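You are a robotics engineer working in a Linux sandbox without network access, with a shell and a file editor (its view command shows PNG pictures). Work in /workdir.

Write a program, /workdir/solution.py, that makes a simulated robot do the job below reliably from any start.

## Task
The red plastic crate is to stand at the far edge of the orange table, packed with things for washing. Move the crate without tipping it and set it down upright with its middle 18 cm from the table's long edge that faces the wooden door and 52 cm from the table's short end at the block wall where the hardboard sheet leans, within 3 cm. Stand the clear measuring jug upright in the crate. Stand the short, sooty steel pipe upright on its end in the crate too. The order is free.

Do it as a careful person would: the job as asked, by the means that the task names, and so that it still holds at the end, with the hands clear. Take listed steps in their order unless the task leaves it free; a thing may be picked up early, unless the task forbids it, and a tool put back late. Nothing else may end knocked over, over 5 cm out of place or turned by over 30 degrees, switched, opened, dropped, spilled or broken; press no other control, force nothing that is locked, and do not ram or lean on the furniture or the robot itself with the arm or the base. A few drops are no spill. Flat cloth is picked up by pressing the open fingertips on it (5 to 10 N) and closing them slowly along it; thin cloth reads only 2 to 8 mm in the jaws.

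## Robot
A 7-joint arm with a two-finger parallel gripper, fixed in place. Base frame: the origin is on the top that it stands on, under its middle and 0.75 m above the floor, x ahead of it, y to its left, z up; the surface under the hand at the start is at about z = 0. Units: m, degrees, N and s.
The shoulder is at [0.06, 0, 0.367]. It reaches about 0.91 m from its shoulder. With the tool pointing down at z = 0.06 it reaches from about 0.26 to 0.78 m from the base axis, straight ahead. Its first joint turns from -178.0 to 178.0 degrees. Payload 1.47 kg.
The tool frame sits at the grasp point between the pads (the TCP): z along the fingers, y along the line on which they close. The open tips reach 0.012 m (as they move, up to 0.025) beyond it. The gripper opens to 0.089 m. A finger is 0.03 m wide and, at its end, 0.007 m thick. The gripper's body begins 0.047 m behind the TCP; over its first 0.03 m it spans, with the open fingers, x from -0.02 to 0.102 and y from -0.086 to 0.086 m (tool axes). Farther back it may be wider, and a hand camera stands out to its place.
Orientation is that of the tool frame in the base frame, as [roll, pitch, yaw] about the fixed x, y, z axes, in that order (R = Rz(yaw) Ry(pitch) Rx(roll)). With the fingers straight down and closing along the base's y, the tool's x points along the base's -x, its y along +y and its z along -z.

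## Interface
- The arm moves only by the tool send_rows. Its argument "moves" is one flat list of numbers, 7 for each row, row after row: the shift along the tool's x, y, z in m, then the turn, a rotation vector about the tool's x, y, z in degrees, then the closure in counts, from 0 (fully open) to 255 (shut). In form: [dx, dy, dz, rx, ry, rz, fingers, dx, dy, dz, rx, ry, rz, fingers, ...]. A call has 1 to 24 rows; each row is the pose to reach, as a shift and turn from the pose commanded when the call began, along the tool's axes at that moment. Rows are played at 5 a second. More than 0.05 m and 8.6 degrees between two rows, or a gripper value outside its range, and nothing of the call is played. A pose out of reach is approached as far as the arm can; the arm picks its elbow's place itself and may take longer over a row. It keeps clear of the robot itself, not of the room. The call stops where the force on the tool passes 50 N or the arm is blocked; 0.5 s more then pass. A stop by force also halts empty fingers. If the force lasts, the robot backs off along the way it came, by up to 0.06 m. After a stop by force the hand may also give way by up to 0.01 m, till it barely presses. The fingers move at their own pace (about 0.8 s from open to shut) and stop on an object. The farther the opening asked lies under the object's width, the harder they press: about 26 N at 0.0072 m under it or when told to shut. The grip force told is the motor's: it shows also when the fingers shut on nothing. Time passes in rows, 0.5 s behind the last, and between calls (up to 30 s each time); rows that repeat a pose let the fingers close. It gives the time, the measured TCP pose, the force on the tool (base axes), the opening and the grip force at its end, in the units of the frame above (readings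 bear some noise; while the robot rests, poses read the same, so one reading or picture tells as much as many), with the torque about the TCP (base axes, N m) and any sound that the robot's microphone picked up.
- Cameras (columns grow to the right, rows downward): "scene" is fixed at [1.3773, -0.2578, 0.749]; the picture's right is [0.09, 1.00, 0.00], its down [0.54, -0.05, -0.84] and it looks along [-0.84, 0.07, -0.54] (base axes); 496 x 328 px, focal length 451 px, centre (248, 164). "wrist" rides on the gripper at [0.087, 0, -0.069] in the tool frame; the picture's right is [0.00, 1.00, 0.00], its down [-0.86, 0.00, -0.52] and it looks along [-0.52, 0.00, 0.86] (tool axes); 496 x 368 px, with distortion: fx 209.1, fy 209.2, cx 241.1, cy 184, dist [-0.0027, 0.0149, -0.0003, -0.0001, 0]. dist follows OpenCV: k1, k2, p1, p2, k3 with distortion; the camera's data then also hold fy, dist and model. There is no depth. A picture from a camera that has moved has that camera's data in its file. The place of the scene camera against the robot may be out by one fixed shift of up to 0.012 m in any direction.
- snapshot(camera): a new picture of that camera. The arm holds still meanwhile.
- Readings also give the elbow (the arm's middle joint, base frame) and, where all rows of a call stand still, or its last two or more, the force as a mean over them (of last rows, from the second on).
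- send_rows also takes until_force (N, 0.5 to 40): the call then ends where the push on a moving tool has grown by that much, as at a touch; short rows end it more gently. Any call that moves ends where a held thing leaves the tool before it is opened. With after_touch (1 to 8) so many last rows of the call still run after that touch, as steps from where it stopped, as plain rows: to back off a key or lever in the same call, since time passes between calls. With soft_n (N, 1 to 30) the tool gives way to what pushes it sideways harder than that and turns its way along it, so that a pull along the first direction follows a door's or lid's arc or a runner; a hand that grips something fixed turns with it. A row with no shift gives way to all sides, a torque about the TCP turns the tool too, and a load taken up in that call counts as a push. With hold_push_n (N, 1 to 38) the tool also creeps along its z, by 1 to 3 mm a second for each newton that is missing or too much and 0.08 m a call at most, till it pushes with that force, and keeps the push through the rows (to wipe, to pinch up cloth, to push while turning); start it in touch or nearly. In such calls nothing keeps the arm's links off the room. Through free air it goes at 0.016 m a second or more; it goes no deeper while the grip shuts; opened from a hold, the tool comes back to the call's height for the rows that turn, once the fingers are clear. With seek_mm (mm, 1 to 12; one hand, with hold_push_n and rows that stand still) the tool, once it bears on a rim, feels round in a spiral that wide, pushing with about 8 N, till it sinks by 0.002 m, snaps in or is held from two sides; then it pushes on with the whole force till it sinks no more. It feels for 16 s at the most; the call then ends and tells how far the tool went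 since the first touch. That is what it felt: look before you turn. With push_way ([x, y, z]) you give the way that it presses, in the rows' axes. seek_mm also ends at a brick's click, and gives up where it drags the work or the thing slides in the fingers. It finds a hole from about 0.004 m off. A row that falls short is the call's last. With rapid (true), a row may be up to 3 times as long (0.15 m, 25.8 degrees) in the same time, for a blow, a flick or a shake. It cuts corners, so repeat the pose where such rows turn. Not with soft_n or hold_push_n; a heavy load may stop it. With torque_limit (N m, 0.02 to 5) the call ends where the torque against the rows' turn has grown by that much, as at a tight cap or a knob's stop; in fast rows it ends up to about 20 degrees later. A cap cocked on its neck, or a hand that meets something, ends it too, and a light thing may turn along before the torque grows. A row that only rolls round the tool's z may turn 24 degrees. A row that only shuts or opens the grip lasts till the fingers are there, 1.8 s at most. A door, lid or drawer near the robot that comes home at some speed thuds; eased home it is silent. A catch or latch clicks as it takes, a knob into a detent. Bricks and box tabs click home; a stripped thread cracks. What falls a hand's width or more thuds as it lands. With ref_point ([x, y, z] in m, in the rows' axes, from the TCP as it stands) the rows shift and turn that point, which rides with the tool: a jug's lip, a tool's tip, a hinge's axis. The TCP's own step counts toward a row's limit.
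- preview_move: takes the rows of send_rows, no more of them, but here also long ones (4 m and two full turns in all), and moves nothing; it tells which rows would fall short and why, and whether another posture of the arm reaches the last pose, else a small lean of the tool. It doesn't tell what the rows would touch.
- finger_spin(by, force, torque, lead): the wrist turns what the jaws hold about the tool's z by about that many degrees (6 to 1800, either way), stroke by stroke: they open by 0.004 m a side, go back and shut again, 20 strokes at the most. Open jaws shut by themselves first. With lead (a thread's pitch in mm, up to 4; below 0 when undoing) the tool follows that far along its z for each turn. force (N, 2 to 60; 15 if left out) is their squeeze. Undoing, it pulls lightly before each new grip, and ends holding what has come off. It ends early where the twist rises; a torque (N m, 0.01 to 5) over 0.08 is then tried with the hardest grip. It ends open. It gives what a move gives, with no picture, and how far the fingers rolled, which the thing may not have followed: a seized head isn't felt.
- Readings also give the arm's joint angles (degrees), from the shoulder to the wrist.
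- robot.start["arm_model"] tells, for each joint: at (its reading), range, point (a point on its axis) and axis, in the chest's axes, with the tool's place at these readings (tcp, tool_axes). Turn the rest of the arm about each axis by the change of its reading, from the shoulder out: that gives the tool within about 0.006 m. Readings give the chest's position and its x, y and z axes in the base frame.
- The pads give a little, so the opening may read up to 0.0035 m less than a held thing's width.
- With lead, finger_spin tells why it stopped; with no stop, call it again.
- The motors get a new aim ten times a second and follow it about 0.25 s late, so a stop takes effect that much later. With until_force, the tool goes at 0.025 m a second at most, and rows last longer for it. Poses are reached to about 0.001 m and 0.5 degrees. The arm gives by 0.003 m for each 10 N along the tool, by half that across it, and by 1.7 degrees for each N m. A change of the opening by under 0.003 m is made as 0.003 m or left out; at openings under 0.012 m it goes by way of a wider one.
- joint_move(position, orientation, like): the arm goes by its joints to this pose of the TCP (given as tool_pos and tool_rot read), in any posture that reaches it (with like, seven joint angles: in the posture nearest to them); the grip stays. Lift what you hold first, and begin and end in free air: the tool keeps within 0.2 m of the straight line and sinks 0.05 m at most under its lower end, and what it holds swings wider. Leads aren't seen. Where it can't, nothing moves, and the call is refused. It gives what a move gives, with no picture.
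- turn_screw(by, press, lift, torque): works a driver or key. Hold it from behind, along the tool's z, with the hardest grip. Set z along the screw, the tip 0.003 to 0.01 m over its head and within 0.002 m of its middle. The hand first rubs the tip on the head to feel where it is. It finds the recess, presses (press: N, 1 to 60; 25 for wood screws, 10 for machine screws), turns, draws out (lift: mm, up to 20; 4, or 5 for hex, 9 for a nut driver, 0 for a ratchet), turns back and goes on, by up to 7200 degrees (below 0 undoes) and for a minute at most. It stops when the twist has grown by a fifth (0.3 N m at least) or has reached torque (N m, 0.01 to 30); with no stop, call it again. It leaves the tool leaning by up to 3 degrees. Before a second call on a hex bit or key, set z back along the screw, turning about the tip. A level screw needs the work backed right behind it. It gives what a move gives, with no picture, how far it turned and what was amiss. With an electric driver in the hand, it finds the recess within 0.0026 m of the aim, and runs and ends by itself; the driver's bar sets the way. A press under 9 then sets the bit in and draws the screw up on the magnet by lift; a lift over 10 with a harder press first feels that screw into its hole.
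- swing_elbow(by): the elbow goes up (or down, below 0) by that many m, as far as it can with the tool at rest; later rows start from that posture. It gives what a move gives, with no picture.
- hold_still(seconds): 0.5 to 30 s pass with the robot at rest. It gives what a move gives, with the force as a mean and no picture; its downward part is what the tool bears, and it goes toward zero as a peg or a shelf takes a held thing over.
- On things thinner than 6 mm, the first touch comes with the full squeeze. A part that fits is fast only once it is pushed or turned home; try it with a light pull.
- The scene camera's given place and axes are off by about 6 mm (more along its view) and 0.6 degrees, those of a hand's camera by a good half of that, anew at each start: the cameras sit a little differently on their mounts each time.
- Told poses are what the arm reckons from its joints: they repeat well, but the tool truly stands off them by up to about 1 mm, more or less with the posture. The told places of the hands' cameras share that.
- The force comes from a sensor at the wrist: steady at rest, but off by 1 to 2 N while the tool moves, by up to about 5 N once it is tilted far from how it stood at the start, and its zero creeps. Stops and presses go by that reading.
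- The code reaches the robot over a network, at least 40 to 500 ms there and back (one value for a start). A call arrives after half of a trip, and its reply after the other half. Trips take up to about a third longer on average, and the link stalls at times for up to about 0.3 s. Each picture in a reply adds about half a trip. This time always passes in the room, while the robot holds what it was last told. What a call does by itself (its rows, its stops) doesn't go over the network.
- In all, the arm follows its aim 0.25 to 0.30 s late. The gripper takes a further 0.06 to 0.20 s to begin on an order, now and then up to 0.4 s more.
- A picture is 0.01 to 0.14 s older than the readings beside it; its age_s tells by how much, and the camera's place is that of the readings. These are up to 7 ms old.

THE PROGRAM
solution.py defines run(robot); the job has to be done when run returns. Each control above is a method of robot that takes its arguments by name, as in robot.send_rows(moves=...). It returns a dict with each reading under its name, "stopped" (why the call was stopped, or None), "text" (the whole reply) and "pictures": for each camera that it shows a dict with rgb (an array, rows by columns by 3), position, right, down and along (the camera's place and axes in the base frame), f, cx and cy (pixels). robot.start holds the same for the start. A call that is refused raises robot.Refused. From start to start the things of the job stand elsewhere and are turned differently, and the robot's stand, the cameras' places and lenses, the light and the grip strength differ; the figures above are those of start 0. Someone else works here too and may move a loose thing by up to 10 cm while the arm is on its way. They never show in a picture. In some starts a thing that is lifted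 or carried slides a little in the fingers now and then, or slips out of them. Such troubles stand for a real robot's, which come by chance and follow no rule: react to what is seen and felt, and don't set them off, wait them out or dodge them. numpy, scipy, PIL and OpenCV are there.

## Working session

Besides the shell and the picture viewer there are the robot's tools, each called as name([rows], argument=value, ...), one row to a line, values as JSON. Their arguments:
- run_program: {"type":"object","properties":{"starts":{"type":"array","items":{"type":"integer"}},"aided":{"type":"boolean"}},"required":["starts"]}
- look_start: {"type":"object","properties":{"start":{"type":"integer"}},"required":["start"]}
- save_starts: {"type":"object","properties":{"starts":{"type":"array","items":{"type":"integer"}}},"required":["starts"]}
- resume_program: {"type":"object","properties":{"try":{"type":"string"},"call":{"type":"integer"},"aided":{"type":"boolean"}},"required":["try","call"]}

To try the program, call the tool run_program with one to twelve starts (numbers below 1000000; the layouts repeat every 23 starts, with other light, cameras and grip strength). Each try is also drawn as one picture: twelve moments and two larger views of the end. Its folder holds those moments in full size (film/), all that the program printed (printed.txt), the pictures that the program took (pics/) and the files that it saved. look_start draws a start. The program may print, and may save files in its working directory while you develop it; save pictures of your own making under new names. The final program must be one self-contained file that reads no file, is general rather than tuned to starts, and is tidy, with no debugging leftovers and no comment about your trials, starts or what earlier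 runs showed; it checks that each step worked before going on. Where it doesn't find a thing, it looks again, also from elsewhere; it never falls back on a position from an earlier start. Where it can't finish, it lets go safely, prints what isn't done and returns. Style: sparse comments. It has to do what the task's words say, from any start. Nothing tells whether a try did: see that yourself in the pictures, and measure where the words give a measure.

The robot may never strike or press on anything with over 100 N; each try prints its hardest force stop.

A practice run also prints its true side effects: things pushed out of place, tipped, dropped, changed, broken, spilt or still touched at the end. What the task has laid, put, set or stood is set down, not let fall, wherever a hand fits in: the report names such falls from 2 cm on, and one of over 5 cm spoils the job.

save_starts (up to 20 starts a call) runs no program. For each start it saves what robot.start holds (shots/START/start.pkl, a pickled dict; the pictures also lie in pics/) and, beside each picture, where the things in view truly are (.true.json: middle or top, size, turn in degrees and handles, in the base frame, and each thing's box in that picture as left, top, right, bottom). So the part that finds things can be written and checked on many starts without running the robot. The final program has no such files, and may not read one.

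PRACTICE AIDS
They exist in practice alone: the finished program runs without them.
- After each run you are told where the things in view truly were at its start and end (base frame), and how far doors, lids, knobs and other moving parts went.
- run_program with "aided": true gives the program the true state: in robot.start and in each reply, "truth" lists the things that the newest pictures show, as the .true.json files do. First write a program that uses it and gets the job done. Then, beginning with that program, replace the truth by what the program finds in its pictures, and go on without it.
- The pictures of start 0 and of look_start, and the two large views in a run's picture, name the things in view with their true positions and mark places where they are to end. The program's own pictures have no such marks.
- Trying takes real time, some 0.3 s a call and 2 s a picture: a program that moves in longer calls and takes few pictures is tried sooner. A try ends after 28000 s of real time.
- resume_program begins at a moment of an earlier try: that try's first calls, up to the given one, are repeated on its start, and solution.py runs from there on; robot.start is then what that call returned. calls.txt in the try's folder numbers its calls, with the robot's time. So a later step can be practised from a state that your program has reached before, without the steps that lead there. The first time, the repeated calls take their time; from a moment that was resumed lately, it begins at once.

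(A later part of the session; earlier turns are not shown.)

```bash
cd /workdir; cat src/c_find.py
```

```text
def ramp(x, low, high):
    return np.clip((x - low) / (high - low), 0, 1)


def plane(centre, reach, cell, z):
    steps = np.arange(-round(reach / cell), round(reach / cell) + 1) * cell
    x, y = np.meshgrid(centre[0] + steps, centre[1] + steps)
    return np.stack([x, y, np.full_like(x, z)], -1)


def mean(values, axis=None, least=1):
    """Mean of what is not NaN; fewer than `least` values count for less."""
    return np.nansum(values, axis) / np.maximum(np.isfinite(values).sum(axis), least)


def mount_error(x):
    return Pose(x[:3], Rotation.from_rotvec(x[3:]).as_matrix())


def calibrate(views):
    """The camera's offset on its mount that makes the marks on the table agree between views."""
    cells = plane(np.mean([view.told.p for view in views], 0), 1.0, 0.003, 0.0)
    maps = []
    for view in views:
        marks = np.nan_to_num(view.sample(view.haze, cells), nan=0.17)
        near = np.linalg.norm(cells - view.pose.p, axis=-1) < 1.6 * view.pose.p[2]
        clear = np.nan_to_num(view.sample(1 - view.crate, cells), nan=-20.0)
        table = np.nan_to_num(view.sample(view.table, cells))
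        usable = near & (cv2.blur(table, (21, 21)) > 0.8) & (cv2.blur(clear, (25, 25)) > 0.9)
        maps.append(((255 * ramp(cv2.GaussianBlur(marks, (0, 0), 1), 0.1, 0.6)).astype(np.uint8), usable))
    matches = []
    for (a, (first, usable)), (b, (second, also)) in combinations(zip(views, maps), 2):
        corners = cv2.goodFeaturesToTrack(first, 40, 0.03, 8, mask=(usable & also).astype(np.uint8))
        if corners is not None:
            moved, found, _ = cv2.calcOpticalFlowPyrLK(first, second, corners, None, winSize=(15, 15), maxLevel=1)
            ends = [np.c_[0.003 * c[found.ravel() > 0, 0], np.zeros(found.sum())] + cells[0, 0] for c in (corners, moved)]
            matches.append((a.told, a.pose.local(ends[0]), b.told, b.pose.local(ends[1])))

    def on_table(camera, rays):
        rays = rays @ camera.R.T
        return camera.p[:2] - rays[:, :2] * camera.p[2] / rays[:, 2:]

    def gaps(a, u, b, v):
        return (on_table(a, u) - on_table(b, v)).ravel() / (0.0013 * (a.p[2] + b.p[2]))

    def misfit(x):
        error = mount_error(x)
        return np.concatenate([np.arcsinh(gaps(a @ error, u, b @ error, v)) for a, u, b, v in matches] + [x / spread])

    spread = np.repeat([0.004, 0.007], 3)
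    return mount_error(least_squares(misfit, np.zeros(6), bounds=(-4 * spread, 4 * spread), x_scale=spread).x)


def rectangle(low, high, z, margin=0.02, spacing=0.01):
    """Points along the sides of a rectangle, with their outward normals."""
    points, normals = [], []
    for axis, (side, limit) in product((0, 1), ((-1, low), (1, high))):
        for along in np.arange(low[1 - axis] + margin, high[1 - axis] - margin, spacing):
            points.append([limit[0], along, z] if axis == 0 else [along, limit[1], z])
            normals.append(side * np.eye(3)[axis])
    return np.array(points), np.array(normals)


def tally(views, cue, cells):
    """Sum of a cue over the views at each cell, and how many views see the cell."""
    values = np.array([view.sample(getattr(view, cue), cells) for view in views])
    return np.nansum(values, 0), np.isfinite(values).sum(0).astype(np.float32)


def gather(image, offsets, weights, cell):
    """For each cell, the weighted sum of the image at these offsets from it."""
    at = np.round(offsets[:, :2] / cell).astype(int)
    size = np.abs(at).max()
    kernel = np.zeros((2 * size + 1,) * 2, np.float32)
    np.add.at(kernel, (at[:, 1] + size, at[:, 0] + size), weights)
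    return cv2.filter2D(image.astype(np.float32), -1, kernel, borderType=cv2.BORDER_CONSTANT)


def best_pose(cells, yaws, score):
    maps = np.array([score(yawed(yaw).T) for yaw in yaws])
    k, row, column = np.unravel_index(maps.argmax(), maps.shape)
    return float(maps.max()), standing(*cells[row, column, :2], yaws[k])


def fit_edges(views, cue, pose, points, normals, reaches):
    """Moves an outline onto the edges where a cue ends; also gives the points that lie on one."""
    for reach in reaches:
        offsets = np.linspace(-reach, reach, 41)
        p, n = pose(points), normals @ pose.R.T
        slopes = np.c_[n[:, :2], np.cross(p - pose.p, n)[:, 2]]
        index, gaps, sizes = [], [], []
        for view in views:
            profile = view.sample(getattr(view, cue), p[:, None] + offsets[:, None] * n[:, None])
            facing = ((view.pose.p - p) * n).sum(1) < 0.012
            good = facing & np.isfinite(profile).all(1)
            good &= (profile[:, :12].max(1) > 0.7) & (profile[:, -4:].mean(1) < 0.3)
            index += list(np.flatnonzero(good))
            gaps += list(offsets[np.argmax(np.cumsum(profile[good] - 0.5, 1), 1)] + reach / 40)
            sizes += [view.pixel_size(point) for point in p[good]]
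        if len(index) < 8:
            return pose, np.zeros(len(points), bool)
        fit = least_squares(lambda x: np.r_[(slopes[index] @ x - gaps) / np.maximum(sizes, reach / 8), 10 * x],
                            np.zeros(3), loss="cauchy", x_scale=0.01)
        pose = Pose(pose.p + [*fit.x[:2], 0], yawed(np.degrees(fit.x[2])) @ pose.R)
    return pose, np.isin(np.arange(len(points)), np.array(index)[np.abs(fit.fun[:-3]) < 1.5])


# The table's frame: origin at the corner of the door's edge and the hardboard's end, x toward that end.
TABLE_EDGE = rectangle([-TABLE_LENGTH, -TABLE_WIDTH], [0, 0], 0.0)
CRATE_EDGE = rectangle(-CRATE_HALF, CRATE_HALF, CRATE_HEIGHT - 0.002, 0.025, 0.006)


BOARD_STRIP = grid(np.arange(0.02, 0.08, 0.015), np.arange(-TABLE_WIDTH, -0.66, 0.015), [0])


def spot_table(views):
    """The outline that holds the most orange, with none beyond its sides or the hardboard's end."""
    cell = 0.015
    cells = plane([0, 0], 2.0, cell, 0.0)
    table, board = (total / np.maximum(count, 1) for total, count in
                    (tally(views, cue, cells) for cue in ("table", "board")))
    area = grid(np.arange(-TABLE_LENGTH, 0.2, cell / 2), np.arange(-TABLE_WIDTH - 0.2, 0.2, cell / 2), [0])
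    x, y, _ = area.T
    weights = np.where(x > 0.008, -2.0, np.where((y > 0.008) | (y < -TABLE_WIDTH - 0.03), -1.0, 0.25))
    return best_pose(cells, np.arange(0, 360, 1.5),
                     lambda R: gather(table, area @ R, weights, cell) + gather(board, BOARD_STRIP @ R, 1.0, cell))[1]


def fit_table(views, table):
    """The table's frame from the two edges that the goal is measured from, or None."""
    points, normals = TABLE_EDGE
    used = normals.sum(1) > 0
    table, found = fit_edges(views, "table", table, points[used], normals[used], (0.06, 0.03, 0.018))
    on_end, on_side = normals[used][found].sum(0)[:2]
    board, count = tally(views, "board", table(BOARD_STRIP))
    return table if on_end >= 8 and on_side >= 18 and board.sum() > 0.5 * count.sum() else None


def find_crate(views, centre, reach, yaws=range(0, 180, 3)):
    cell = 0.004 if reach < 0.3 else 0.008
    cells = plane(centre, reach + 0.28, cell, CRATE_HEIGHT)
    total, count = tally(views, "crate", cells)
    inside = np.linalg.norm((cells - centre)[..., :2], axis=-1) < reach
    points, normals = CRATE_EDGE
    rim = np.vstack([points + by * normals for by in (-0.014, -0.006, 0.006, 0.014)])
    signs = np.repeat([1, 1, -1, -1], len(points))
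    _, crate = best_pose(cells, yaws, lambda R: inside * gather(total - count / 2, rim @ R, signs, cell))
    crate, found = fit_edges(views, "crate", crate, points, normals, (0.016, 0.01))
    return crate if np.abs(normals[found]).sum(0)[:2].min() >= 10 and found.sum() >= 45 else None


def crate_still_there(view, crate):
    """Whether the crate's colour ends at the rim of each wall that is in view."""
    points, normals = CRATE_EDGE
    sight = crate.local(view.pose.p) - points
    facing = ((sight * normals).sum(1) < 0.02) & (sight[:, 2] > 0.48 * np.linalg.norm(sight, axis=1))
    inside, outside = (view.sample(view.crate, crate(points + by * normals)) for by in (-0.01, 0.016))
    steps = np.where(facing, inside - outside, np.nan)
    walls = [steps[normals @ normal > 0.5] for normal in np.unique(normals, axis=0)]
    return min((mean(wall) for wall in walls if np.isfinite(wall).sum() >= 8), default=0) > 0.4


def round_about(view, image, centre, reach, cell, z, radii):
    """For each cell of a plane, the image on circles about it: radius, direction, row, column."""
    margin = round(max(radii) / cell) + 1
    top = view.sample(image, plane(centre, reach + margin * cell, cell, z))
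    size = len(top) - 2 * margin
    return np.array([[top[j:j + size, i:i + size] for i, j, _ in np.round(ring(r / cell, 0) + margin).astype(int)]
                     for r in radii])


def pipe_evidence(view, centre, reach, cell, z):
    """The bore is a black disc in lighter, reddish surroundings."""
    gap = max(0.004, 1.6 * view.pixel_size(centre))
    radii = 0.006, PIPE_RADIUS - gap - 0.001, PIPE_RADIUS + gap
    bore, inner, outer = round_about(view, view.light, centre, reach, cell, z + PIPE_HEIGHT, radii)
    around = round_about(view, view.reddish, centre, reach, cell, z + PIPE_HEIGHT, (PIPE_RADIUS + 2 * gap,))[0]
    black = ramp(mean(bore, 0), 0.4, 0.25) * ramp(mean(around, 0), 0.3, 0.6)
    return black * ramp(np.log((outer + 0.05) / (inner + 0.05)), 0.2, 1.0)


def rim_evidence(inner, rim, outer):
    return 0.6 * np.clip((rim - outer) / 0.05, -1, 1) + 0.4 * np.clip((rim - inner) / 0.03, -1, 1)


def jug_evidence(view, centre, reach, cell, z):
    """The rim is a pale ring and the foot a pale disc, with the table or the crate showing through."""
    def rings(image, height, *radii):
        return round_about(view, image, centre, reach, cell, z + height, radii)

    gap, radius = max(0.003, 2.2 * view.pixel_size(centre)), JUG_RIM - 0.0013
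    rim = rim_evidence(*rings(view.haze, JUG_HEIGHT, radius - gap, radius, radius + gap))
    inner, outer = rings(view.haze, 0.003, JUG_FOOT - 0.001 - gap, JUG_FOOT - 0.001 + gap)
    foot = mean(np.clip((inner - outer) / 0.05, -1, 1), 0, 12)
    return (0.7 * rim + 0.3 * foot) * ramp(mean(rings(view.reddish, JUG_HEIGHT, 0.6 * radius)[0], 0), 0.2, 0.5)


EVIDENCE = {"pipe": pipe_evidence, "jug": jug_evidence}
CONVINCING = {"pipe": 0.7, "jug": 0.58}


def circles(name, views, centre, reach, z, cell, count=1, bias=None, least=20):
    """The likeliest places of a mouth, with their scores; these shrink where under `least` points of it show."""
    cells = plane(centre, reach, cell, z)
    total, seen = np.zeros((2, *cells.shape[:2]))
    for view in views:
        evidence = EVIDENCE[name](view, centre, reach, cell, z)
        total += np.nansum(evidence, 0)
        seen += np.isfinite(evidence).sum(0)
    score = total / np.maximum(seen, least * min(len(views), 2))
    if bias:
        score += bias(cells)
    peaks = []
    for _ in range(count):
        at = np.unravel_index(score.argmax(), score.shape)
        peaks.append((float(score[at]), standing(*cells[at][:2], z=z)))
        score[np.linalg.norm(cells - cells[at], axis=-1) < 0.06] = 0
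    return peaks


def handle_direction(views, jug):
    """The jug's yaw from its handle and its spout, and how clearly they show."""
    arm = grid(np.arange(0.068, 0.095, 0.004), [0], [0.13])
    spout = np.array([(0.0587 + 0.0135 * (1 - abs(a) / 30) ** 1.3) * heading(180 + a) + JUG_HEIGHT * UP
                      for a in range(-15, 16, 3)])
    yaws = np.arange(0, 360, 2)
    turns = np.array([yawed(yaw).T for yaw in yaws])
    scores = np.zeros(len(yaws))
    for view in views:
        def haze(points):
            return view.sample(view.haze, jug.p + points @ turns)

        gap = max(0.003, 2.2 * view.pixel_size(jug.p + JUG_HEIGHT * UP)) * heading(0)
        for side in (-1, 1):
            step = haze(arm + [0, side * 0.006, 0]) - haze(arm + [0, side * 0.016, 0])
            scores += mean(np.clip(step / 0.05, -1, 1), 1, len(arm)) / 2
        scores += mean(rim_evidence(haze(spout + gap), haze(spout), haze(spout - gap)), 1, len(spout))
    scores = sum(np.roll(scores, by) for by in (-1, 0, 1)) / 3
    best = scores.argmax()
    return yaws[best], (scores[best] - scores[np.abs(wrap(yaws - yaws[best])) > 30].max()) / len(views)


def silhouette(view, points, level, count=64):
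    """The outline of points as the view shows it on a level plane, with its outward normals."""
    camera = view.pose.p
    flat = camera + (points - camera) * (camera[2] - level) / (camera[2] - points[:, 2:])
    hull = cv2.convexHull(flat[:, :2].astype(np.float32))[:, 0]
    hull = np.vstack([hull, hull[:1]])
    along = np.r_[0, np.cumsum(np.linalg.norm(np.diff(hull, axis=0), axis=1))]
    outline = np.stack([np.interp(np.arange(count) * along[-1] / count, along, c) for c in hull.T], 1)
    normals = (np.roll(outline, -1, 0) - np.roll(outline, 1, 0)) @ [[0, -1], [1, 0]]
    return outline, normals / np.linalg.norm(normals, axis=1)[:, None]


def fit_lying(name, views, centre, reach, z, cell, yaws):
    """Score and pose of the best match for the thing on its side, which is hazier than what is round it."""
    foot, mouth = RADII[name]
    level = z + (foot + mouth) / 2
    body = lying(name, 0, 0, 0, z)(np.vstack([ring(foot, 0), ring(mouth, HEIGHT[name])]))
    cells = plane(centre, reach + 0.12, cell, level)
    slopes, seen = [], 0
    for view in views:
        haze = view.sample(view.haze, cells)
        dy, dx = np.gradient(cv2.GaussianBlur(np.minimum(haze, 1), (5, 5), 0.003 / cell), cell)
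        slopes.append(np.nan_to_num([dx, dy] / (np.hypot(dx, dy) + 4)))
        seen += cv2.blur(np.isfinite(haze).astype(np.float32), (round(HEIGHT[name] / cell),) * 2)
    weight = (np.abs(cells - centre)[..., :2].max(-1) <= reach) / np.maximum(seen, min(len(views), 2))

    def score(R):
        total = 0
        for view, slope in zip(views, slopes):
            outline, normals = silhouette(view, body @ R + centre * [1, 1, 0], level)
            total -= sum(gather(*pair, cell) for pair in zip(slope, [outline - centre[:2]] * 2, normals.T / len(outline)))
        return weight * total

    best, pose = best_pose(cells, yaws, score)
    return best, lying(name, *pose.p[:2], pose.yaw, z)


def with_handle(views, jug):
    """The lying jug rolled to where its handle shows as a pale line."""
    bar = grid([0.096], [0], np.linspace(0.045, 0.115, 12))

    def ridge(view, pose):
        across = np.cross(pose.R[:, 2], pose(bar[6]) - view.pose.p)
        left, on, right = (view.sample(view.haze, pose(bar) + by * across / np.linalg.norm(across))
                           for by in (-0.012, 0, 0.012))
        return mean(np.clip((on - np.maximum(left, right)) / 0.05, -1, 1), 0, len(bar))

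    poses = [jug @ standing(0, 0, side * roll) for side in (-1, 1) for roll in range(60, 150, 3)]
    return max(poses, key=lambda pose: sum(ridge(view, pose) for view in views))


def find_lying(name, views, place, z):
    _, rough = fit_lying(name, views, place, 0.04, z, 0.003, range(0, 360, 6))
    yaws = bearing(rough.R[:, 2]) + np.arange(-6, 7, 1.5)
    score, thing = fit_lying(name, views, middle(name, rough), 0.01, z, 0.0015, yaws)
    if score < {"pipe": 0.72, "jug": 0.5}[name]:
        return None
    return with_handle(views, thing) if name == "jug" else thing
```

```bash
cd /workdir; cat src/d_plan.py
```

```text
def box_gap(points, centre, half):
    d = np.abs(points - centre) - half
    return np.linalg.norm(np.maximum(d, 0), axis=-1) + np.minimum(d.max(-1), 0)


def column_gap(points, radius, height):
    d = np.stack([np.linalg.norm(points[..., :2], axis=-1) - radius,
                  np.abs(points[..., 2] - height / 2) - height / 2], -1)
    return np.linalg.norm(np.maximum(d, 0), axis=-1) + np.minimum(d.max(-1), 0)


def crate_gap(points):
    half = CRATE_HEIGHT / 2
    outside = box_gap(points, [0, 0, half], [*CRATE_HALF, half])
    return np.maximum(outside, (CRATE_INNER - np.abs(points[..., :2])).min(-1))


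def pipe_gap(points):
    return column_gap(points, PIPE_RADIUS, PIPE_HEIGHT)


def handle_gap(points):
    return box_gap(points, [0.08, 0, 0.08], [0.022, 0.012, 0.055])


def jug_gap(points):
    spout = box_gap(points, [-0.06, 0, 0.13], [0.013, 0.012, 0.015])
    return np.minimum(column_gap(points, JUG_RIM, JUG_HEIGHT), np.minimum(handle_gap(points), spout))


GAP = {"crate": crate_gap, "pipe": pipe_gap, "jug": jug_gap}
OUTLINE = {
    "pipe": np.vstack([ring(PIPE_RADIUS, z, 8) for z in (0, PIPE_HEIGHT / 2, PIPE_HEIGHT)]),
    "jug": np.vstack([ring(JUG_FOOT, 0, 12), ring(0.056, 0.09, 12), ring(JUG_RIM, JUG_HEIGHT, 12),
                      grid([0.102], [-0.012, 0.012], [0.03, 0.08, 0.135]), [[-0.073, 0, JUG_HEIGHT]]]),
}
WIDE = {"crate": 0.055, "pipe": 0.085, "jug": 0.05}
LOOSE = {"crate": 0.045, "pipe": 0.064, "jug": 0.034}
GRIPPED = {"crate": (0.005, 0.02), "pipe": (0.033, 0.047), "jug": (0.002, 0.013)}
STANDOFF = {"crate": 0.075, "pipe": 0.056, "jug": 0.055}
WEIGHT = {"crate": 10.0, "pipe": 1.0, "jug": 1.6}


def hand_outline(opening):
    half = opening / 2
    fingers = [(x, side * (half + out), z) for x, side in product((-0.015, 0.015), (-1, 1))
               for out, z in ((0, 0.022), (0.007, 0.022), (0.012, 0), (0.028, -0.025))]
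    body = grid([-0.02, 0.02], np.linspace(-half - 0.042, half + 0.042, 7), [-0.047, -0.077])
    camera = grid([0.05, 0.075, 0.102], [-0.025, 0.025], [-0.047, -0.09])
    wrist = [ring(0.05, z, 10) for z in (-0.105, -0.14, -0.18, -0.23)]
    return np.vstack([fingers, body, camera, *wrist])


def without(things, name):
    return {key: pose for key, pose in things.items() if key != name}


def clearance(points, things):
    gaps = [GAP[name](pose.local(points)).min() for name, pose in things.items()]
    return min(gaps, default=1.0)


def pipe_grasps(pipe):
    if pipe.upright:
        for yaw, tilt in product(range(0, 360, 15), (0, -12, 12, -24, 24, 36)):
            yield abs(tilt) / 12, pipe @ Pose((PIPE_HEIGHT - 0.032) * UP, pointing(yaw, tilt))
    else:
        for end, yaw, tilt in product((pipe, pipe @ END_FOR_END), (0, 180), (-40, -50, -60, -75, -90, 60, 75, 90)):
            for depth in (0.02, 0.04, 0.06):
                yield abs(tilt) / 12, (end @ Pose((PIPE_HEIGHT - depth) * UP, pointing(yaw, tilt))).shifted(0.011 * UP)


def jug_grasps(jug):
    """Pinches of the wall, away from the handle and the spout."""
    flare = np.degrees(np.arctan2(JUG_RIM - JUG_FOOT, JUG_HEIGHT))
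    angles = [side * a for side in (-1, 1) for a in range(45, 140, 15)]
    tilts = (0, 10, 20, 28, 35, 42, 48, -12, -24) if jug.upright else (30, 40, 50, 60, 70, -30, -40, -50, -60, -70)
    for angle, way, tilt in product(angles, (-1, 1), tilts):
        depth = np.interp(abs(tilt), [0, 48, 70], [0.023, 0.007, -0.006])
        wall = jug @ Pose((JUG_RIM - 0.003) * heading(angle) + (JUG_HEIGHT - depth) * UP,
                          yawed(angle) @ turn([0, 1, 0], flare))
        grasp = wall @ Pose(np.zeros(3), pointing(90 * way, tilt))
        if handle_gap(jug.local(grasp(hand_outline(0.01)))).min() > 0.008:
            yield abs(tilt) / 12 + (abs(abs(angle) - 90) / 40) ** 2, grasp


GRASPS = {"jug": jug_grasps, "pipe": pipe_grasps}
END_FOR_END = Pose(PIPE_HEIGHT * UP, turn([1, 0, 0], 180))


def in_hand(grasp, thing):
    """The thing's pose in the tool's frame; of a pipe's ends, the one toward the hand is the top."""
    held = grasp.inverse() @ thing
    return held if held.R[2, 2] < 0.01 else held @ END_FOR_END


def ground(crate, point):
    return CRATE_FLOOR if (np.abs(crate.local(point)[:2]) < CRATE_INNER).all() else 0.0


def opening_for(name, thing):
    return WIDE[name] if thing.upright else LOOSE[name]


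def approach(kin, name, grasp):
    """From travel height to the grasp; at the last pose but one the fingertips are just over the thing."""
    near = grasp.backed(STANDOFF[name] + 0.035)
    azimuth, radius = kin.polar(near.p)
    farthest = 0.66 + 0.15 * np.linalg.norm(grasp.R[:2, 2])
    high = Pose(kin.at(azimuth, np.clip(radius, 0.3, farthest), TRAVEL_HEIGHT), grasp.R)
    return [high, between(high, near, 0.5), near, grasp.backed(STANDOFF[name]), grasp]


def carry_path(kin, start, end, spin, height):
    """Up, round the base with the thing upright or being righted, and straight down."""
    (a0, r0), (a1, r1) = kin.polar(start.p), kin.polar(end.p)
    top = np.interp(r0, [0, 0.3, 0.65, 0.67, 1], [0.18, 0.3, 0.65, 0.65, 0.98])
    radii = [top, *np.linspace(np.clip(r0, 0.3, 0.7), r1, 6)[1:]]
    righted = Pose(start.p, yawed(-spin) @ end.R)
    arc = [Pose(kin.at(a0 + s * (a1 - a0), r, height), yawed(s * spin) @ between(start, righted, s).R)
           for s, r in zip(np.linspace(0, 1, 6), radii)]
    low = start.shifted(0.03 * UP)
    return [low, between(low, arc[0], 0.5), *arc, between(arc[-1], end, 0.5), end]


def crate_spots(crate):
    return crate(grid([-0.11, -0.09, -0.07, 0.07, 0.09, 0.11], np.linspace(-0.075, 0.075, 7), [CRATE_FLOOR]))


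def plan_placing(kin, name, held, grasp, spots, others):
    """The path of the tool that stands a gripped thing on one of the spots."""
    thing, hand = grasp @ held, hand_outline(LOOSE[name])
    shape = np.vstack([held(OUTLINE[name]), hand])
    yaw = bearing(thing.R[:, 0] + np.cross(thing.R[:, 1], UP))
    options = []
    for spot in spots:
        swing = kin.polar(spot)[0] - kin.polar(grasp.p)[0]
        aside = min(abs(others["crate"].local(spot)[0]), 0.11)
        for extra in range(-180, 181, 20):
            end = Pose(spot, yawed(yaw + swing + extra)) @ held.inverse()
            room = clearance(end(np.vstack([shape, hand - 0.06 * UP])), others)
            if room > 0.008 and end(hand)[:, 2].min() > spot[2] + 0.01:
                cost = -min(room, 0.035) * 150 + abs(extra) / 150 + 3 * kin.polar(end.p)[1] - 5 * aside
                options.append((cost, end, swing + extra, end.p[2] - spot[2] + CRATE_HEIGHT + 0.04))
    options.sort(key=lambda option: option[0])
    for first in range(0, min(len(options), 240), 40):
        paths = [carry_path(kin, grasp, *option[1:]) + [option[1].backed(0.06)] for option in options[first:first + 40]]
        for path, count in zip(paths, kin.followed([[grasp] + path for path in paths])):
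            if count > len(path) and all(clearance(pose(shape), others) > 0.008 for pose in path[2:-1]):
                return path[:-1]
    return None


def plan_grasps(kin, name, things, free_spots):
    """Grasps in reach, each with a path into the crate or, to right a lying thing, to a free spot; the best first."""
    thing, others = things[name], without(things, name)
    hand, options = hand_outline(opening_for(name, thing)), []
    floor = ground(things["crate"], middle(name, thing))
    for cost, grasp in GRASPS[name](thing):
        path = approach(kin, name, grasp)
        room = min(clearance(pose(hand), others) for pose in path)
        if (room > 0.005 and clearance(grasp(hand[16:]), {name: thing}) > 0.004
                and grasp(hand)[:, 2].min() > floor + 0.002 and grasp.R[2, 2] < -0.4):
            twist = abs(wrap(grasp.yaw - kin.polar(grasp.p)[0]))
            options.append((cost - 100 * min(room, 0.03) + twist / 200, path + [grasp.shifted(0.03 * UP)]))
    options.sort(key=lambda option: option[0])
    paths = [path for _, path in options]
    reached = [path[-2] for path, count in zip(paths, kin.followed(paths) if paths else []) if count == len(path)]
    for spots, grasp in product([crate_spots(things["crate"]), free_spots], reached[:25]):
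        placing = plan_placing(kin, name, in_hand(grasp, thing), grasp, spots, others)
        if placing:
            yield grasp, placing


def slides(kin, jug, others):
    """Slides of the lying jug, those first that leave its mouth free and within easy reach."""
    centre = middle("jug", jug)
    local = standing(*centre[:2]).inverse() @ jug
    front = grid([0], [-0.03, 0.03], JUG_HEIGHT + np.arange(0.03, 0.16, 0.03))
    least = min(clearance(jug(OUTLINE["jug"]), others), 0.008) - 0.004
    options = []
    for x, y, yaw in product(*[np.linspace(-0.15, 0.15, 11)] * 2, range(-150, 151, 30)):
        path = [standing(centre[0] + s * x, centre[1] + s * y, s * s * yaw) @ local for s in np.linspace(0, 1, 7)]
        ahead = path[-1](front)
        cost = abs(kin.polar(ahead[-1])[1] - 0.5) + 0.4 * np.hypot(x, y) + abs(yaw) / 1500
        options.append((cost - 8 * min(clearance(ahead[:4], others), 0.02) - 4 * min(clearance(ahead, others), 0.03), path))
    options.sort(key=lambda option: option[0])
    return (path for _, path in options if all(clearance(pose(OUTLINE["jug"]), others) > least for pose in path[1:]))


def plan_slide(kin, things, free_spots):
    """The tool's path that takes the lying jug by its foot to where it can be picked up, or None."""
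    jug, others = things["jug"], without(things, "jug")
    level = Pose(jug.p, np.column_stack([np.cross(jug.R[:, 2], np.cross(jug.R[:, 2], UP)),
                                         np.cross(UP, jug.R[:, 2]), jug.R[:, 2]]))
    level = Pose(jug.p, Rotation.from_matrix(level.R).as_matrix())
    hand = hand_outline(FULL_OPENING)
    grips = []
    for lean, tilt, way in sorted(product((0, -15, 15, -30, 30), (0, -20, 20, -40, 40), (-1, 1)),
                                  key=lambda angles: np.hypot(*angles[:2])):
        tips = Pose(np.array([-0.022, 0, 0.015]), pointing(90 - 90 * way, 90 * way + tilt))
        grasp = (level @ standing(0, 0, lean) @ tips).backed(0.012)
        if (clearance(grasp(hand[16:]), {"jug": jug}) > 0.002
                and all(clearance(pose(hand), others) > 0.004 for pose in approach(kin, "jug", grasp))):
            grips.append(grasp)
    for path in islice(slides(kin, jug, others), 60 if grips else 0):
        tools = [approach(kin, "jug", grasp)[:-1] + [pose @ jug.inverse() @ grasp for pose in path] for grasp in grips]
        for tool, count in zip(tools, kin.followed(tools)):
            if count == len(tool) and all(clearance(pose(hand), others) > 0.004 for pose in tool):
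                if next(plan_grasps(kin, "jug", {**things, "jug": path[-1]}, free_spots), None):
                    return tool[4:]
                break
    return None


def crate_route(crate, goal, obstacles):
    """Crate poses that lead to the goal, and the least gap to the obstacles on the way."""
    points = np.vstack([pose(OUTLINE[name]) for name, pose in obstacles.items()] + [[9.0, 9.0, 0.0]])
    here = goal.local(crate.p)
    best = None
    for lane in (None, 0.0, 0.03, 0.06):
        corners = [here, np.zeros(3)] if lane is None else [here, [lane, here[1], 0], [lane, 0, 0], np.zeros(3)]
        corners = goal(np.array(corners, float) * [1, 1, 0])
        along = np.r_[0, np.cumsum(np.linalg.norm(np.diff(corners, axis=0), axis=1) + 1e-9)]
        twist = wrap(goal.yaw - crate.yaw, 180)
        route = [standing(*(np.interp(s * along[-1], along, c) for c in corners.T[:2]), crate.yaw + s * twist)
                 for s in np.linspace(0, 1, 25)]
        gap = min(box_gap(pose.local(points)[:, :2], 0, CRATE_HALF).min() for pose in route[2:])
        if best is None or min(gap, 0.05) > best[0] + 0.004:
            best = gap, route
    return best[1], best[0]


def plan_crate_grasps(kin, route, things):
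    """Grips in the middle of a long wall, each with the part of the route that it can do."""
    options = []
    for side, way in product((-1, 1), (0, 180)):
        grip = Pose(np.array([0, side * (CRATE_HALF[1] - 0.0065), CRATE_HEIGHT - 0.044]), pointing(way))
        grasp = route[0] @ grip
        leant = Pose(grip.p + 0.02 * UP, turn([-side, 0, 0], 12) @ grip.R)
        start = approach(kin, "crate", grasp)
        count = min(kin.followed([start + [pose @ tool for pose in route] for tool in (grip, leant)])) - len(start)
        if count > 3 and clearance(grasp(hand_outline(WIDE["crate"])), without(things, "crate")) > 0.004:
            twist = abs(wrap(grasp.yaw - kin.polar(grasp.p)[0]))
            options.append((twist / 360 - count, grip, count))
    return [option[1:] for option in sorted(options, key=lambda option: option[0])]
```

```bash
cd /workdir; cat src/e_job.py
```

```text
class Job:
    def __init__(self, robot):
        self.arm = Arm(robot)
        self.kin = self.arm.kin
        self.eye = Eye(robot, self.arm)
        self.table = self.goal = None
        self.things, self.missed, self.lost = {}, {}, set()
        self.free_spots = []
        self.sweeps = 0

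    def look_round(self):
        self.arm.set_opening(FULL_OPENING)
        self.sweeps += 1
        return self.eye.look_round(-20 * (self.sweeps % 2 == 0))

    def survey(self):
        views = self.look_round()
        rough = spot_table(views)
        for x, y, height, twist in ((-0.1, -0.7, 0.6, 0), (-0.1, -0.3, 0.6, 0), (-0.5, -0.45, 0.46, 45),
                                    (-0.85, -0.45, 0.46, -45), (-0.85, 0.0, 0.5, 0)):
            views.append(self.eye.look_at(rough([x, y, 0]), height, 10, twist))
        self.eye.calibrate(views)
        self.table = fit_table(views, rough) or fit_table(views, spot_table(views))
        if self.table is None:
            raise Failed("the table's edges are not to be made out")
        self.goal = self.table @ standing(-FROM_SHORT_END, -FROM_LONG_EDGE, 90)
        self.things = {name: guess for name in GAP for guess in self.search(name, views)[:1]}

    def search(self, name, views):
        """Likely places of a thing anywhere on the table."""
        half = np.array([TABLE_LENGTH, TABLE_WIDTH]) / 2
        centre = self.table([*-half, 0])
        if name == "crate":
            return [crate for crate in [find_crate(views, centre, 0.7)] if crate]
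        peaks = circles(name, views, centre, 0.8, 0.0, 0.004, 3,
                        lambda cells: -1.0 * (box_gap(self.table.local(cells)[..., :2], -half, half) > 0))
        return [pose for _, pose in peaks]

    def guesses(self, name):
        if name in self.things:
            yield self.things[name]
        yield from self.search(name, self.look_round())

    def ground(self, point):
        return ground(self.things["crate"], point)

    def find_standing(self, name, views, place):
        score, rough = circles(name, views, place, 0.15, self.ground(place), 0.002,
                               bias=lambda cells: 0.15 * (np.linalg.norm((cells - place)[..., :2], axis=-1) < 0.015))[0]
        if score < CONVINCING[name]:
            return None
        thing = circles(name, views, rough.p, 0.012, self.ground(rough.p), 0.001)[0][1]
        if name == "jug":
            yaw, clarity = handle_direction(views, thing)
            return Pose(thing.p, yawed(yaw)) if clarity > 0.25 or len(views) > 1 else None
        return thing

    def find_fallen(self, name, views, place):
        fits = [fit_lying(name, [view], place, 0.25, 0.0, 0.004, range(0, 360, 6)) for view in views]
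        score, rough = max(fits, key=lambda fit: fit[0])
        if score < 0.5:
            return None
        place = middle(name, rough)
        views = [self.eye.look_at(place, 0.42, slant, twist) for slant, twist in ((0, 0), (20, 45), (20, -45))]
        return find_lying(name, views, place, self.ground(place))

    def locate(self, name):
        """Finds a thing anew: at its last place, from above and from aside, then all over the table."""
        self.lost.add(name)
        for guess in self.guesses(name):
            place, views, found = middle(name, guess), [], None
            for slant, twist in ((0, 0), (20, 45)):
                views.append(self.eye.look_at(place, 0.58 if name == "crate" else 0.46, slant, twist))
                found = find_crate(views, place, 0.16) if name == "crate" else self.find_standing(name, views, place)
                if found:
                    break
            if not found and name != "crate":
                found = self.find_fallen(name, views, place)
            if found:
                self.things[name] = found
                self.lost.discard(name)
                return found
        raise Failed(f"the {name} is not to be seen")

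    def still_there(self, name):
        view, thing = self.eye.take(), self.things[name]
        if name == "crate":
            return crate_still_there(view, thing)
        score, seen = circles(name, [view], thing.p, 0.01, thing.p[2], 0.001, least=12)[0]
        if score > 0.55:
            self.things[name] = Pose(seen.p, thing.R)
        return score > 0.38

    def reach(self, name, grasp):
        """Brings the open hand round the thing, looking on the way whether it is still there."""
        arm, planned = self.arm, self.things[name]
        # A thing that was missed from close by, yet then found in the same place, is just hard to see there.
        wary = name not in self.missed or distance(self.missed[name], planned) > 0.012
        high, _, near, over, _ = approach(self.kin, name, grasp)
        arm.set_opening(opening_for(name, planned))
        for stop in (high, near, over, grasp):
            pose = stop.shifted(self.things[name].p - planned.p)
            if stop is not high and not arm.feel_to(pose, 6):
                trouble = f"the hand met something on its way to the {name}"
            elif stop is grasp or not planned.upright or self.still_there(name) or not wary:
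                continue
            else:
                self.missed[name] = planned
                trouble = f"the {name} is not where it was"
            if stop is not high:
                arm.follow(arm.pose.backed(0.05), step=0.015)
            raise Failed(trouble)

    def holds(self, name):
        low, high = GRIPPED[name]
        return low < self.arm.opening < high

    def bears(self, name, empty):
        return empty[2] - self.arm.force()[2] > 0.45 * WEIGHT[name]

    def release(self, name):
        self.arm.set_opening(max(LOOSE[name], self.arm.opening + 0.012))
        self.arm.follow(self.arm.pose.backed(STANDOFF[name] + 0.012), step=0.015)
        self.arm.rise()

    def move_crate(self, route):
        arm, crate = self.arm, self.things["crate"]
        for grip, count in plan_crate_grasps(self.kin, route, self.things):
            if arm.travel(approach(self.kin, "crate", crate @ grip)[0]):
                break
        else:
            raise Failed("no way to grip the crate")
        self.reach("crate", crate @ grip)
        empty = arm.force()
        arm.set_opening(0)
        shut, reached = arm.opening, crate
        if not self.holds("crate"):
            self.release("crate")
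            raise Failed("the crate's wall is not in the grip")

        # The crate's weight prises the jaws apart; leaning the hand by as much keeps it level.
        lean = 0.0
        for height in (0.004, 0.007, 0.009, 0.011, 0.013, 0.017):
            lean = min(lean + 3.5, 5.5 + 1440 * max(arm.opening - shut, 0), 13)
            tool = Pose(grip.p + height * UP, turn([-np.sign(grip.p[1]), 0, 0], lean) @ grip.R)
            arm.follow(crate @ tool, step=0.003, swing=1.5)
        if self.bears("crate", empty):
            arm.follow(*[pose @ tool for pose in route[2:count]], step=0.016, swing=2, until_force=7)
            reached = min(route, key=lambda pose: distance(pose @ tool, arm.pose))
        slipped = not self.bears("crate", empty)
        if not slipped:
            arm.follow(arm.pose.shifted(-0.025 * UP), step=0.002, until_force=6)
        arm.follow(Pose(arm.pose.p - 0.002 * UP, (reached @ grip).R), swing=2.5)
        for name in [name for name in GRASPS if self.inside(name)] + ["crate"]:
            self.things[name] = reached @ crate.inverse() @ self.things[name]
        self.free_spots += list(crate(grid([-0.12, 0, 0.12], [-0.07, 0.07], [0])))
        self.release("crate")
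        if slipped:
            raise Failed("the crate slipped")

    def set_down(self, name, end):
        """Lowers the held thing until it stands; False if it meets nothing at about that height."""
        arm = self.arm
        if arm.pose.p[2] > end.p[2] + 0.035 and not arm.feel_to(end.shifted(0.03 * UP), 4, tries=3):
            return self.holds(name) and arm.pose.p[2] < end.p[2] + 0.06
        return not arm.feel_to(end.shifted(-0.025 * UP), 4, step=0.002, tries=3) and self.holds(name)

    def slide_jug(self):
        """Takes the lying jug by its foot, which the open jaws just straddle, and slides it clear."""
        arm, path = self.arm, plan_slide(self.kin, self.things, self.free_spots)
        if not path or not arm.travel(approach(self.kin, "jug", path[0])[0]):
            raise Failed("no way to grip the lying jug")
        grasp = path[0]
        arm.set_opening(FULL_OPENING)
        touched = (arm.feel_to(approach(self.kin, "jug", grasp)[2], 5) and arm.feel_to(grasp.backed(0.015), 5)
                   and not arm.feel_to(grasp.backed(-0.02), 3, step=0.002, tries=3))
        if touched:
            offset = arm.pose.p - grasp.p
            arm.set_opening(0)
            arm.follow(*[pose.shifted(offset + 0.002 * UP) for pose in path], step=0.01, swing=3, until_force=8)
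            self.things["jug"] = arm.pose @ grasp.shifted(offset).inverse() @ self.things["jug"]
        self.release("jug")
        if not touched:
            raise Failed("the jaws missed the jug's foot")

    def pack(self, name):
        arm, thing = self.arm, self.things[name]
        for grasp, (_, *aloft, _, end) in plan_grasps(self.kin, name, self.things, self.free_spots):
            if arm.travel(approach(self.kin, name, grasp)[0]):
                break
        else:
            if name == "jug" and not thing.upright:
                return self.slide_jug()
            raise Failed(f"no way to grip the {name}")
        self.reach(name, grasp)
        grasp, empty = arm.pose, arm.force()
        held, low = in_hand(grasp, self.things[name]), grasp.shifted(0.03 * UP)
        arm.set_opening(0)
        if not self.holds(name):
            self.release(name)
            raise Failed(f"the {name} is not in the grip")
        if not (arm.follow(low, step=0.008) and self.bears(name, empty)):
            if self.holds(name):
                self.set_down(name, grasp)
            self.release(name)
            raise Failed(f"the {name} did not come up")
        done = arm.follow(*aloft, step=0.03) and self.holds(name)
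        if done and thing.upright and crate_still_there(self.eye.take(), self.things["crate"]):
            done = arm.follow(end.shifted(0.03 * UP), step=0.02)
        done = done and self.set_down(name, end)
        if not done and self.holds(name):
            back = [low, *aloft][::-1]
            nearest = min(range(len(back)), key=lambda i: (round(distance(back[i], arm.pose), 2), -back[i].p[2]))
            arm.follow(*back[nearest:], step=0.03)
            self.set_down(name, grasp)
        below = arm.pose @ held
        self.things[name] = standing(*below.p[:2], below.yaw, self.ground(below.p))
        if thing.upright:
            self.free_spots.append(thing.p)
        self.release(name)
        if not done:
            raise Failed(f"the {name} did not get into the crate")

    def step(self, names):
        """Does the next thing that fresh looks show to be missing; True when there is none."""
        if self.goal is None:
            self.survey()
        crate = self.locate("crate")
        if distance(crate, self.goal) > (0.02 if any(map(self.inside, names)) else 0.012):
            for name in names:
                self.locate(name)
            outside = {name: self.things[name] for name in names if not self.inside(name)}
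            route, gap = crate_route(crate, self.goal, outside)
            if gap > 0.012:
                self.move_crate(route)
            else:
                self.pack(min(outside, key=lambda name: crate_route(crate, self.goal, {name: outside[name]})[1]))
            return False
        for name in names:
            if not (self.locate(name).upright and self.inside(name)):
                self.pack(name)
                return False
        return True

    def inside(self, name):
        return name in self.things and self.ground(middle(name, self.things[name])) > 0

    def left_undone(self):
        seen = self.things.keys() - self.lost
        if "crate" not in seen:
            return ["the crate was not found"]
        undone = [f"the {name} does not stand in the crate" for name in GRASPS
                  if not (name in seen and self.inside(name) and self.things[name].upright)]
        return ["the crate is not at its place"] * (distance(self.things["crate"], self.goal) > 0.03) + undone


def run(robot):
    job = Job(robot)
    setbacks = 0
    for _ in range(24):
        try:
            if job.step(["jug", "pipe"] if setbacks < 8 else ["pipe", "jug"]):
                return
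        except (Failed, robot.Refused) as reason:
            print("Setback:", reason)
            setbacks += 1
            if setbacks == 12:
                break
    job.arm.rise()
    print("Not done:", "; ".join(job.left_undone()) or "the last check")
```

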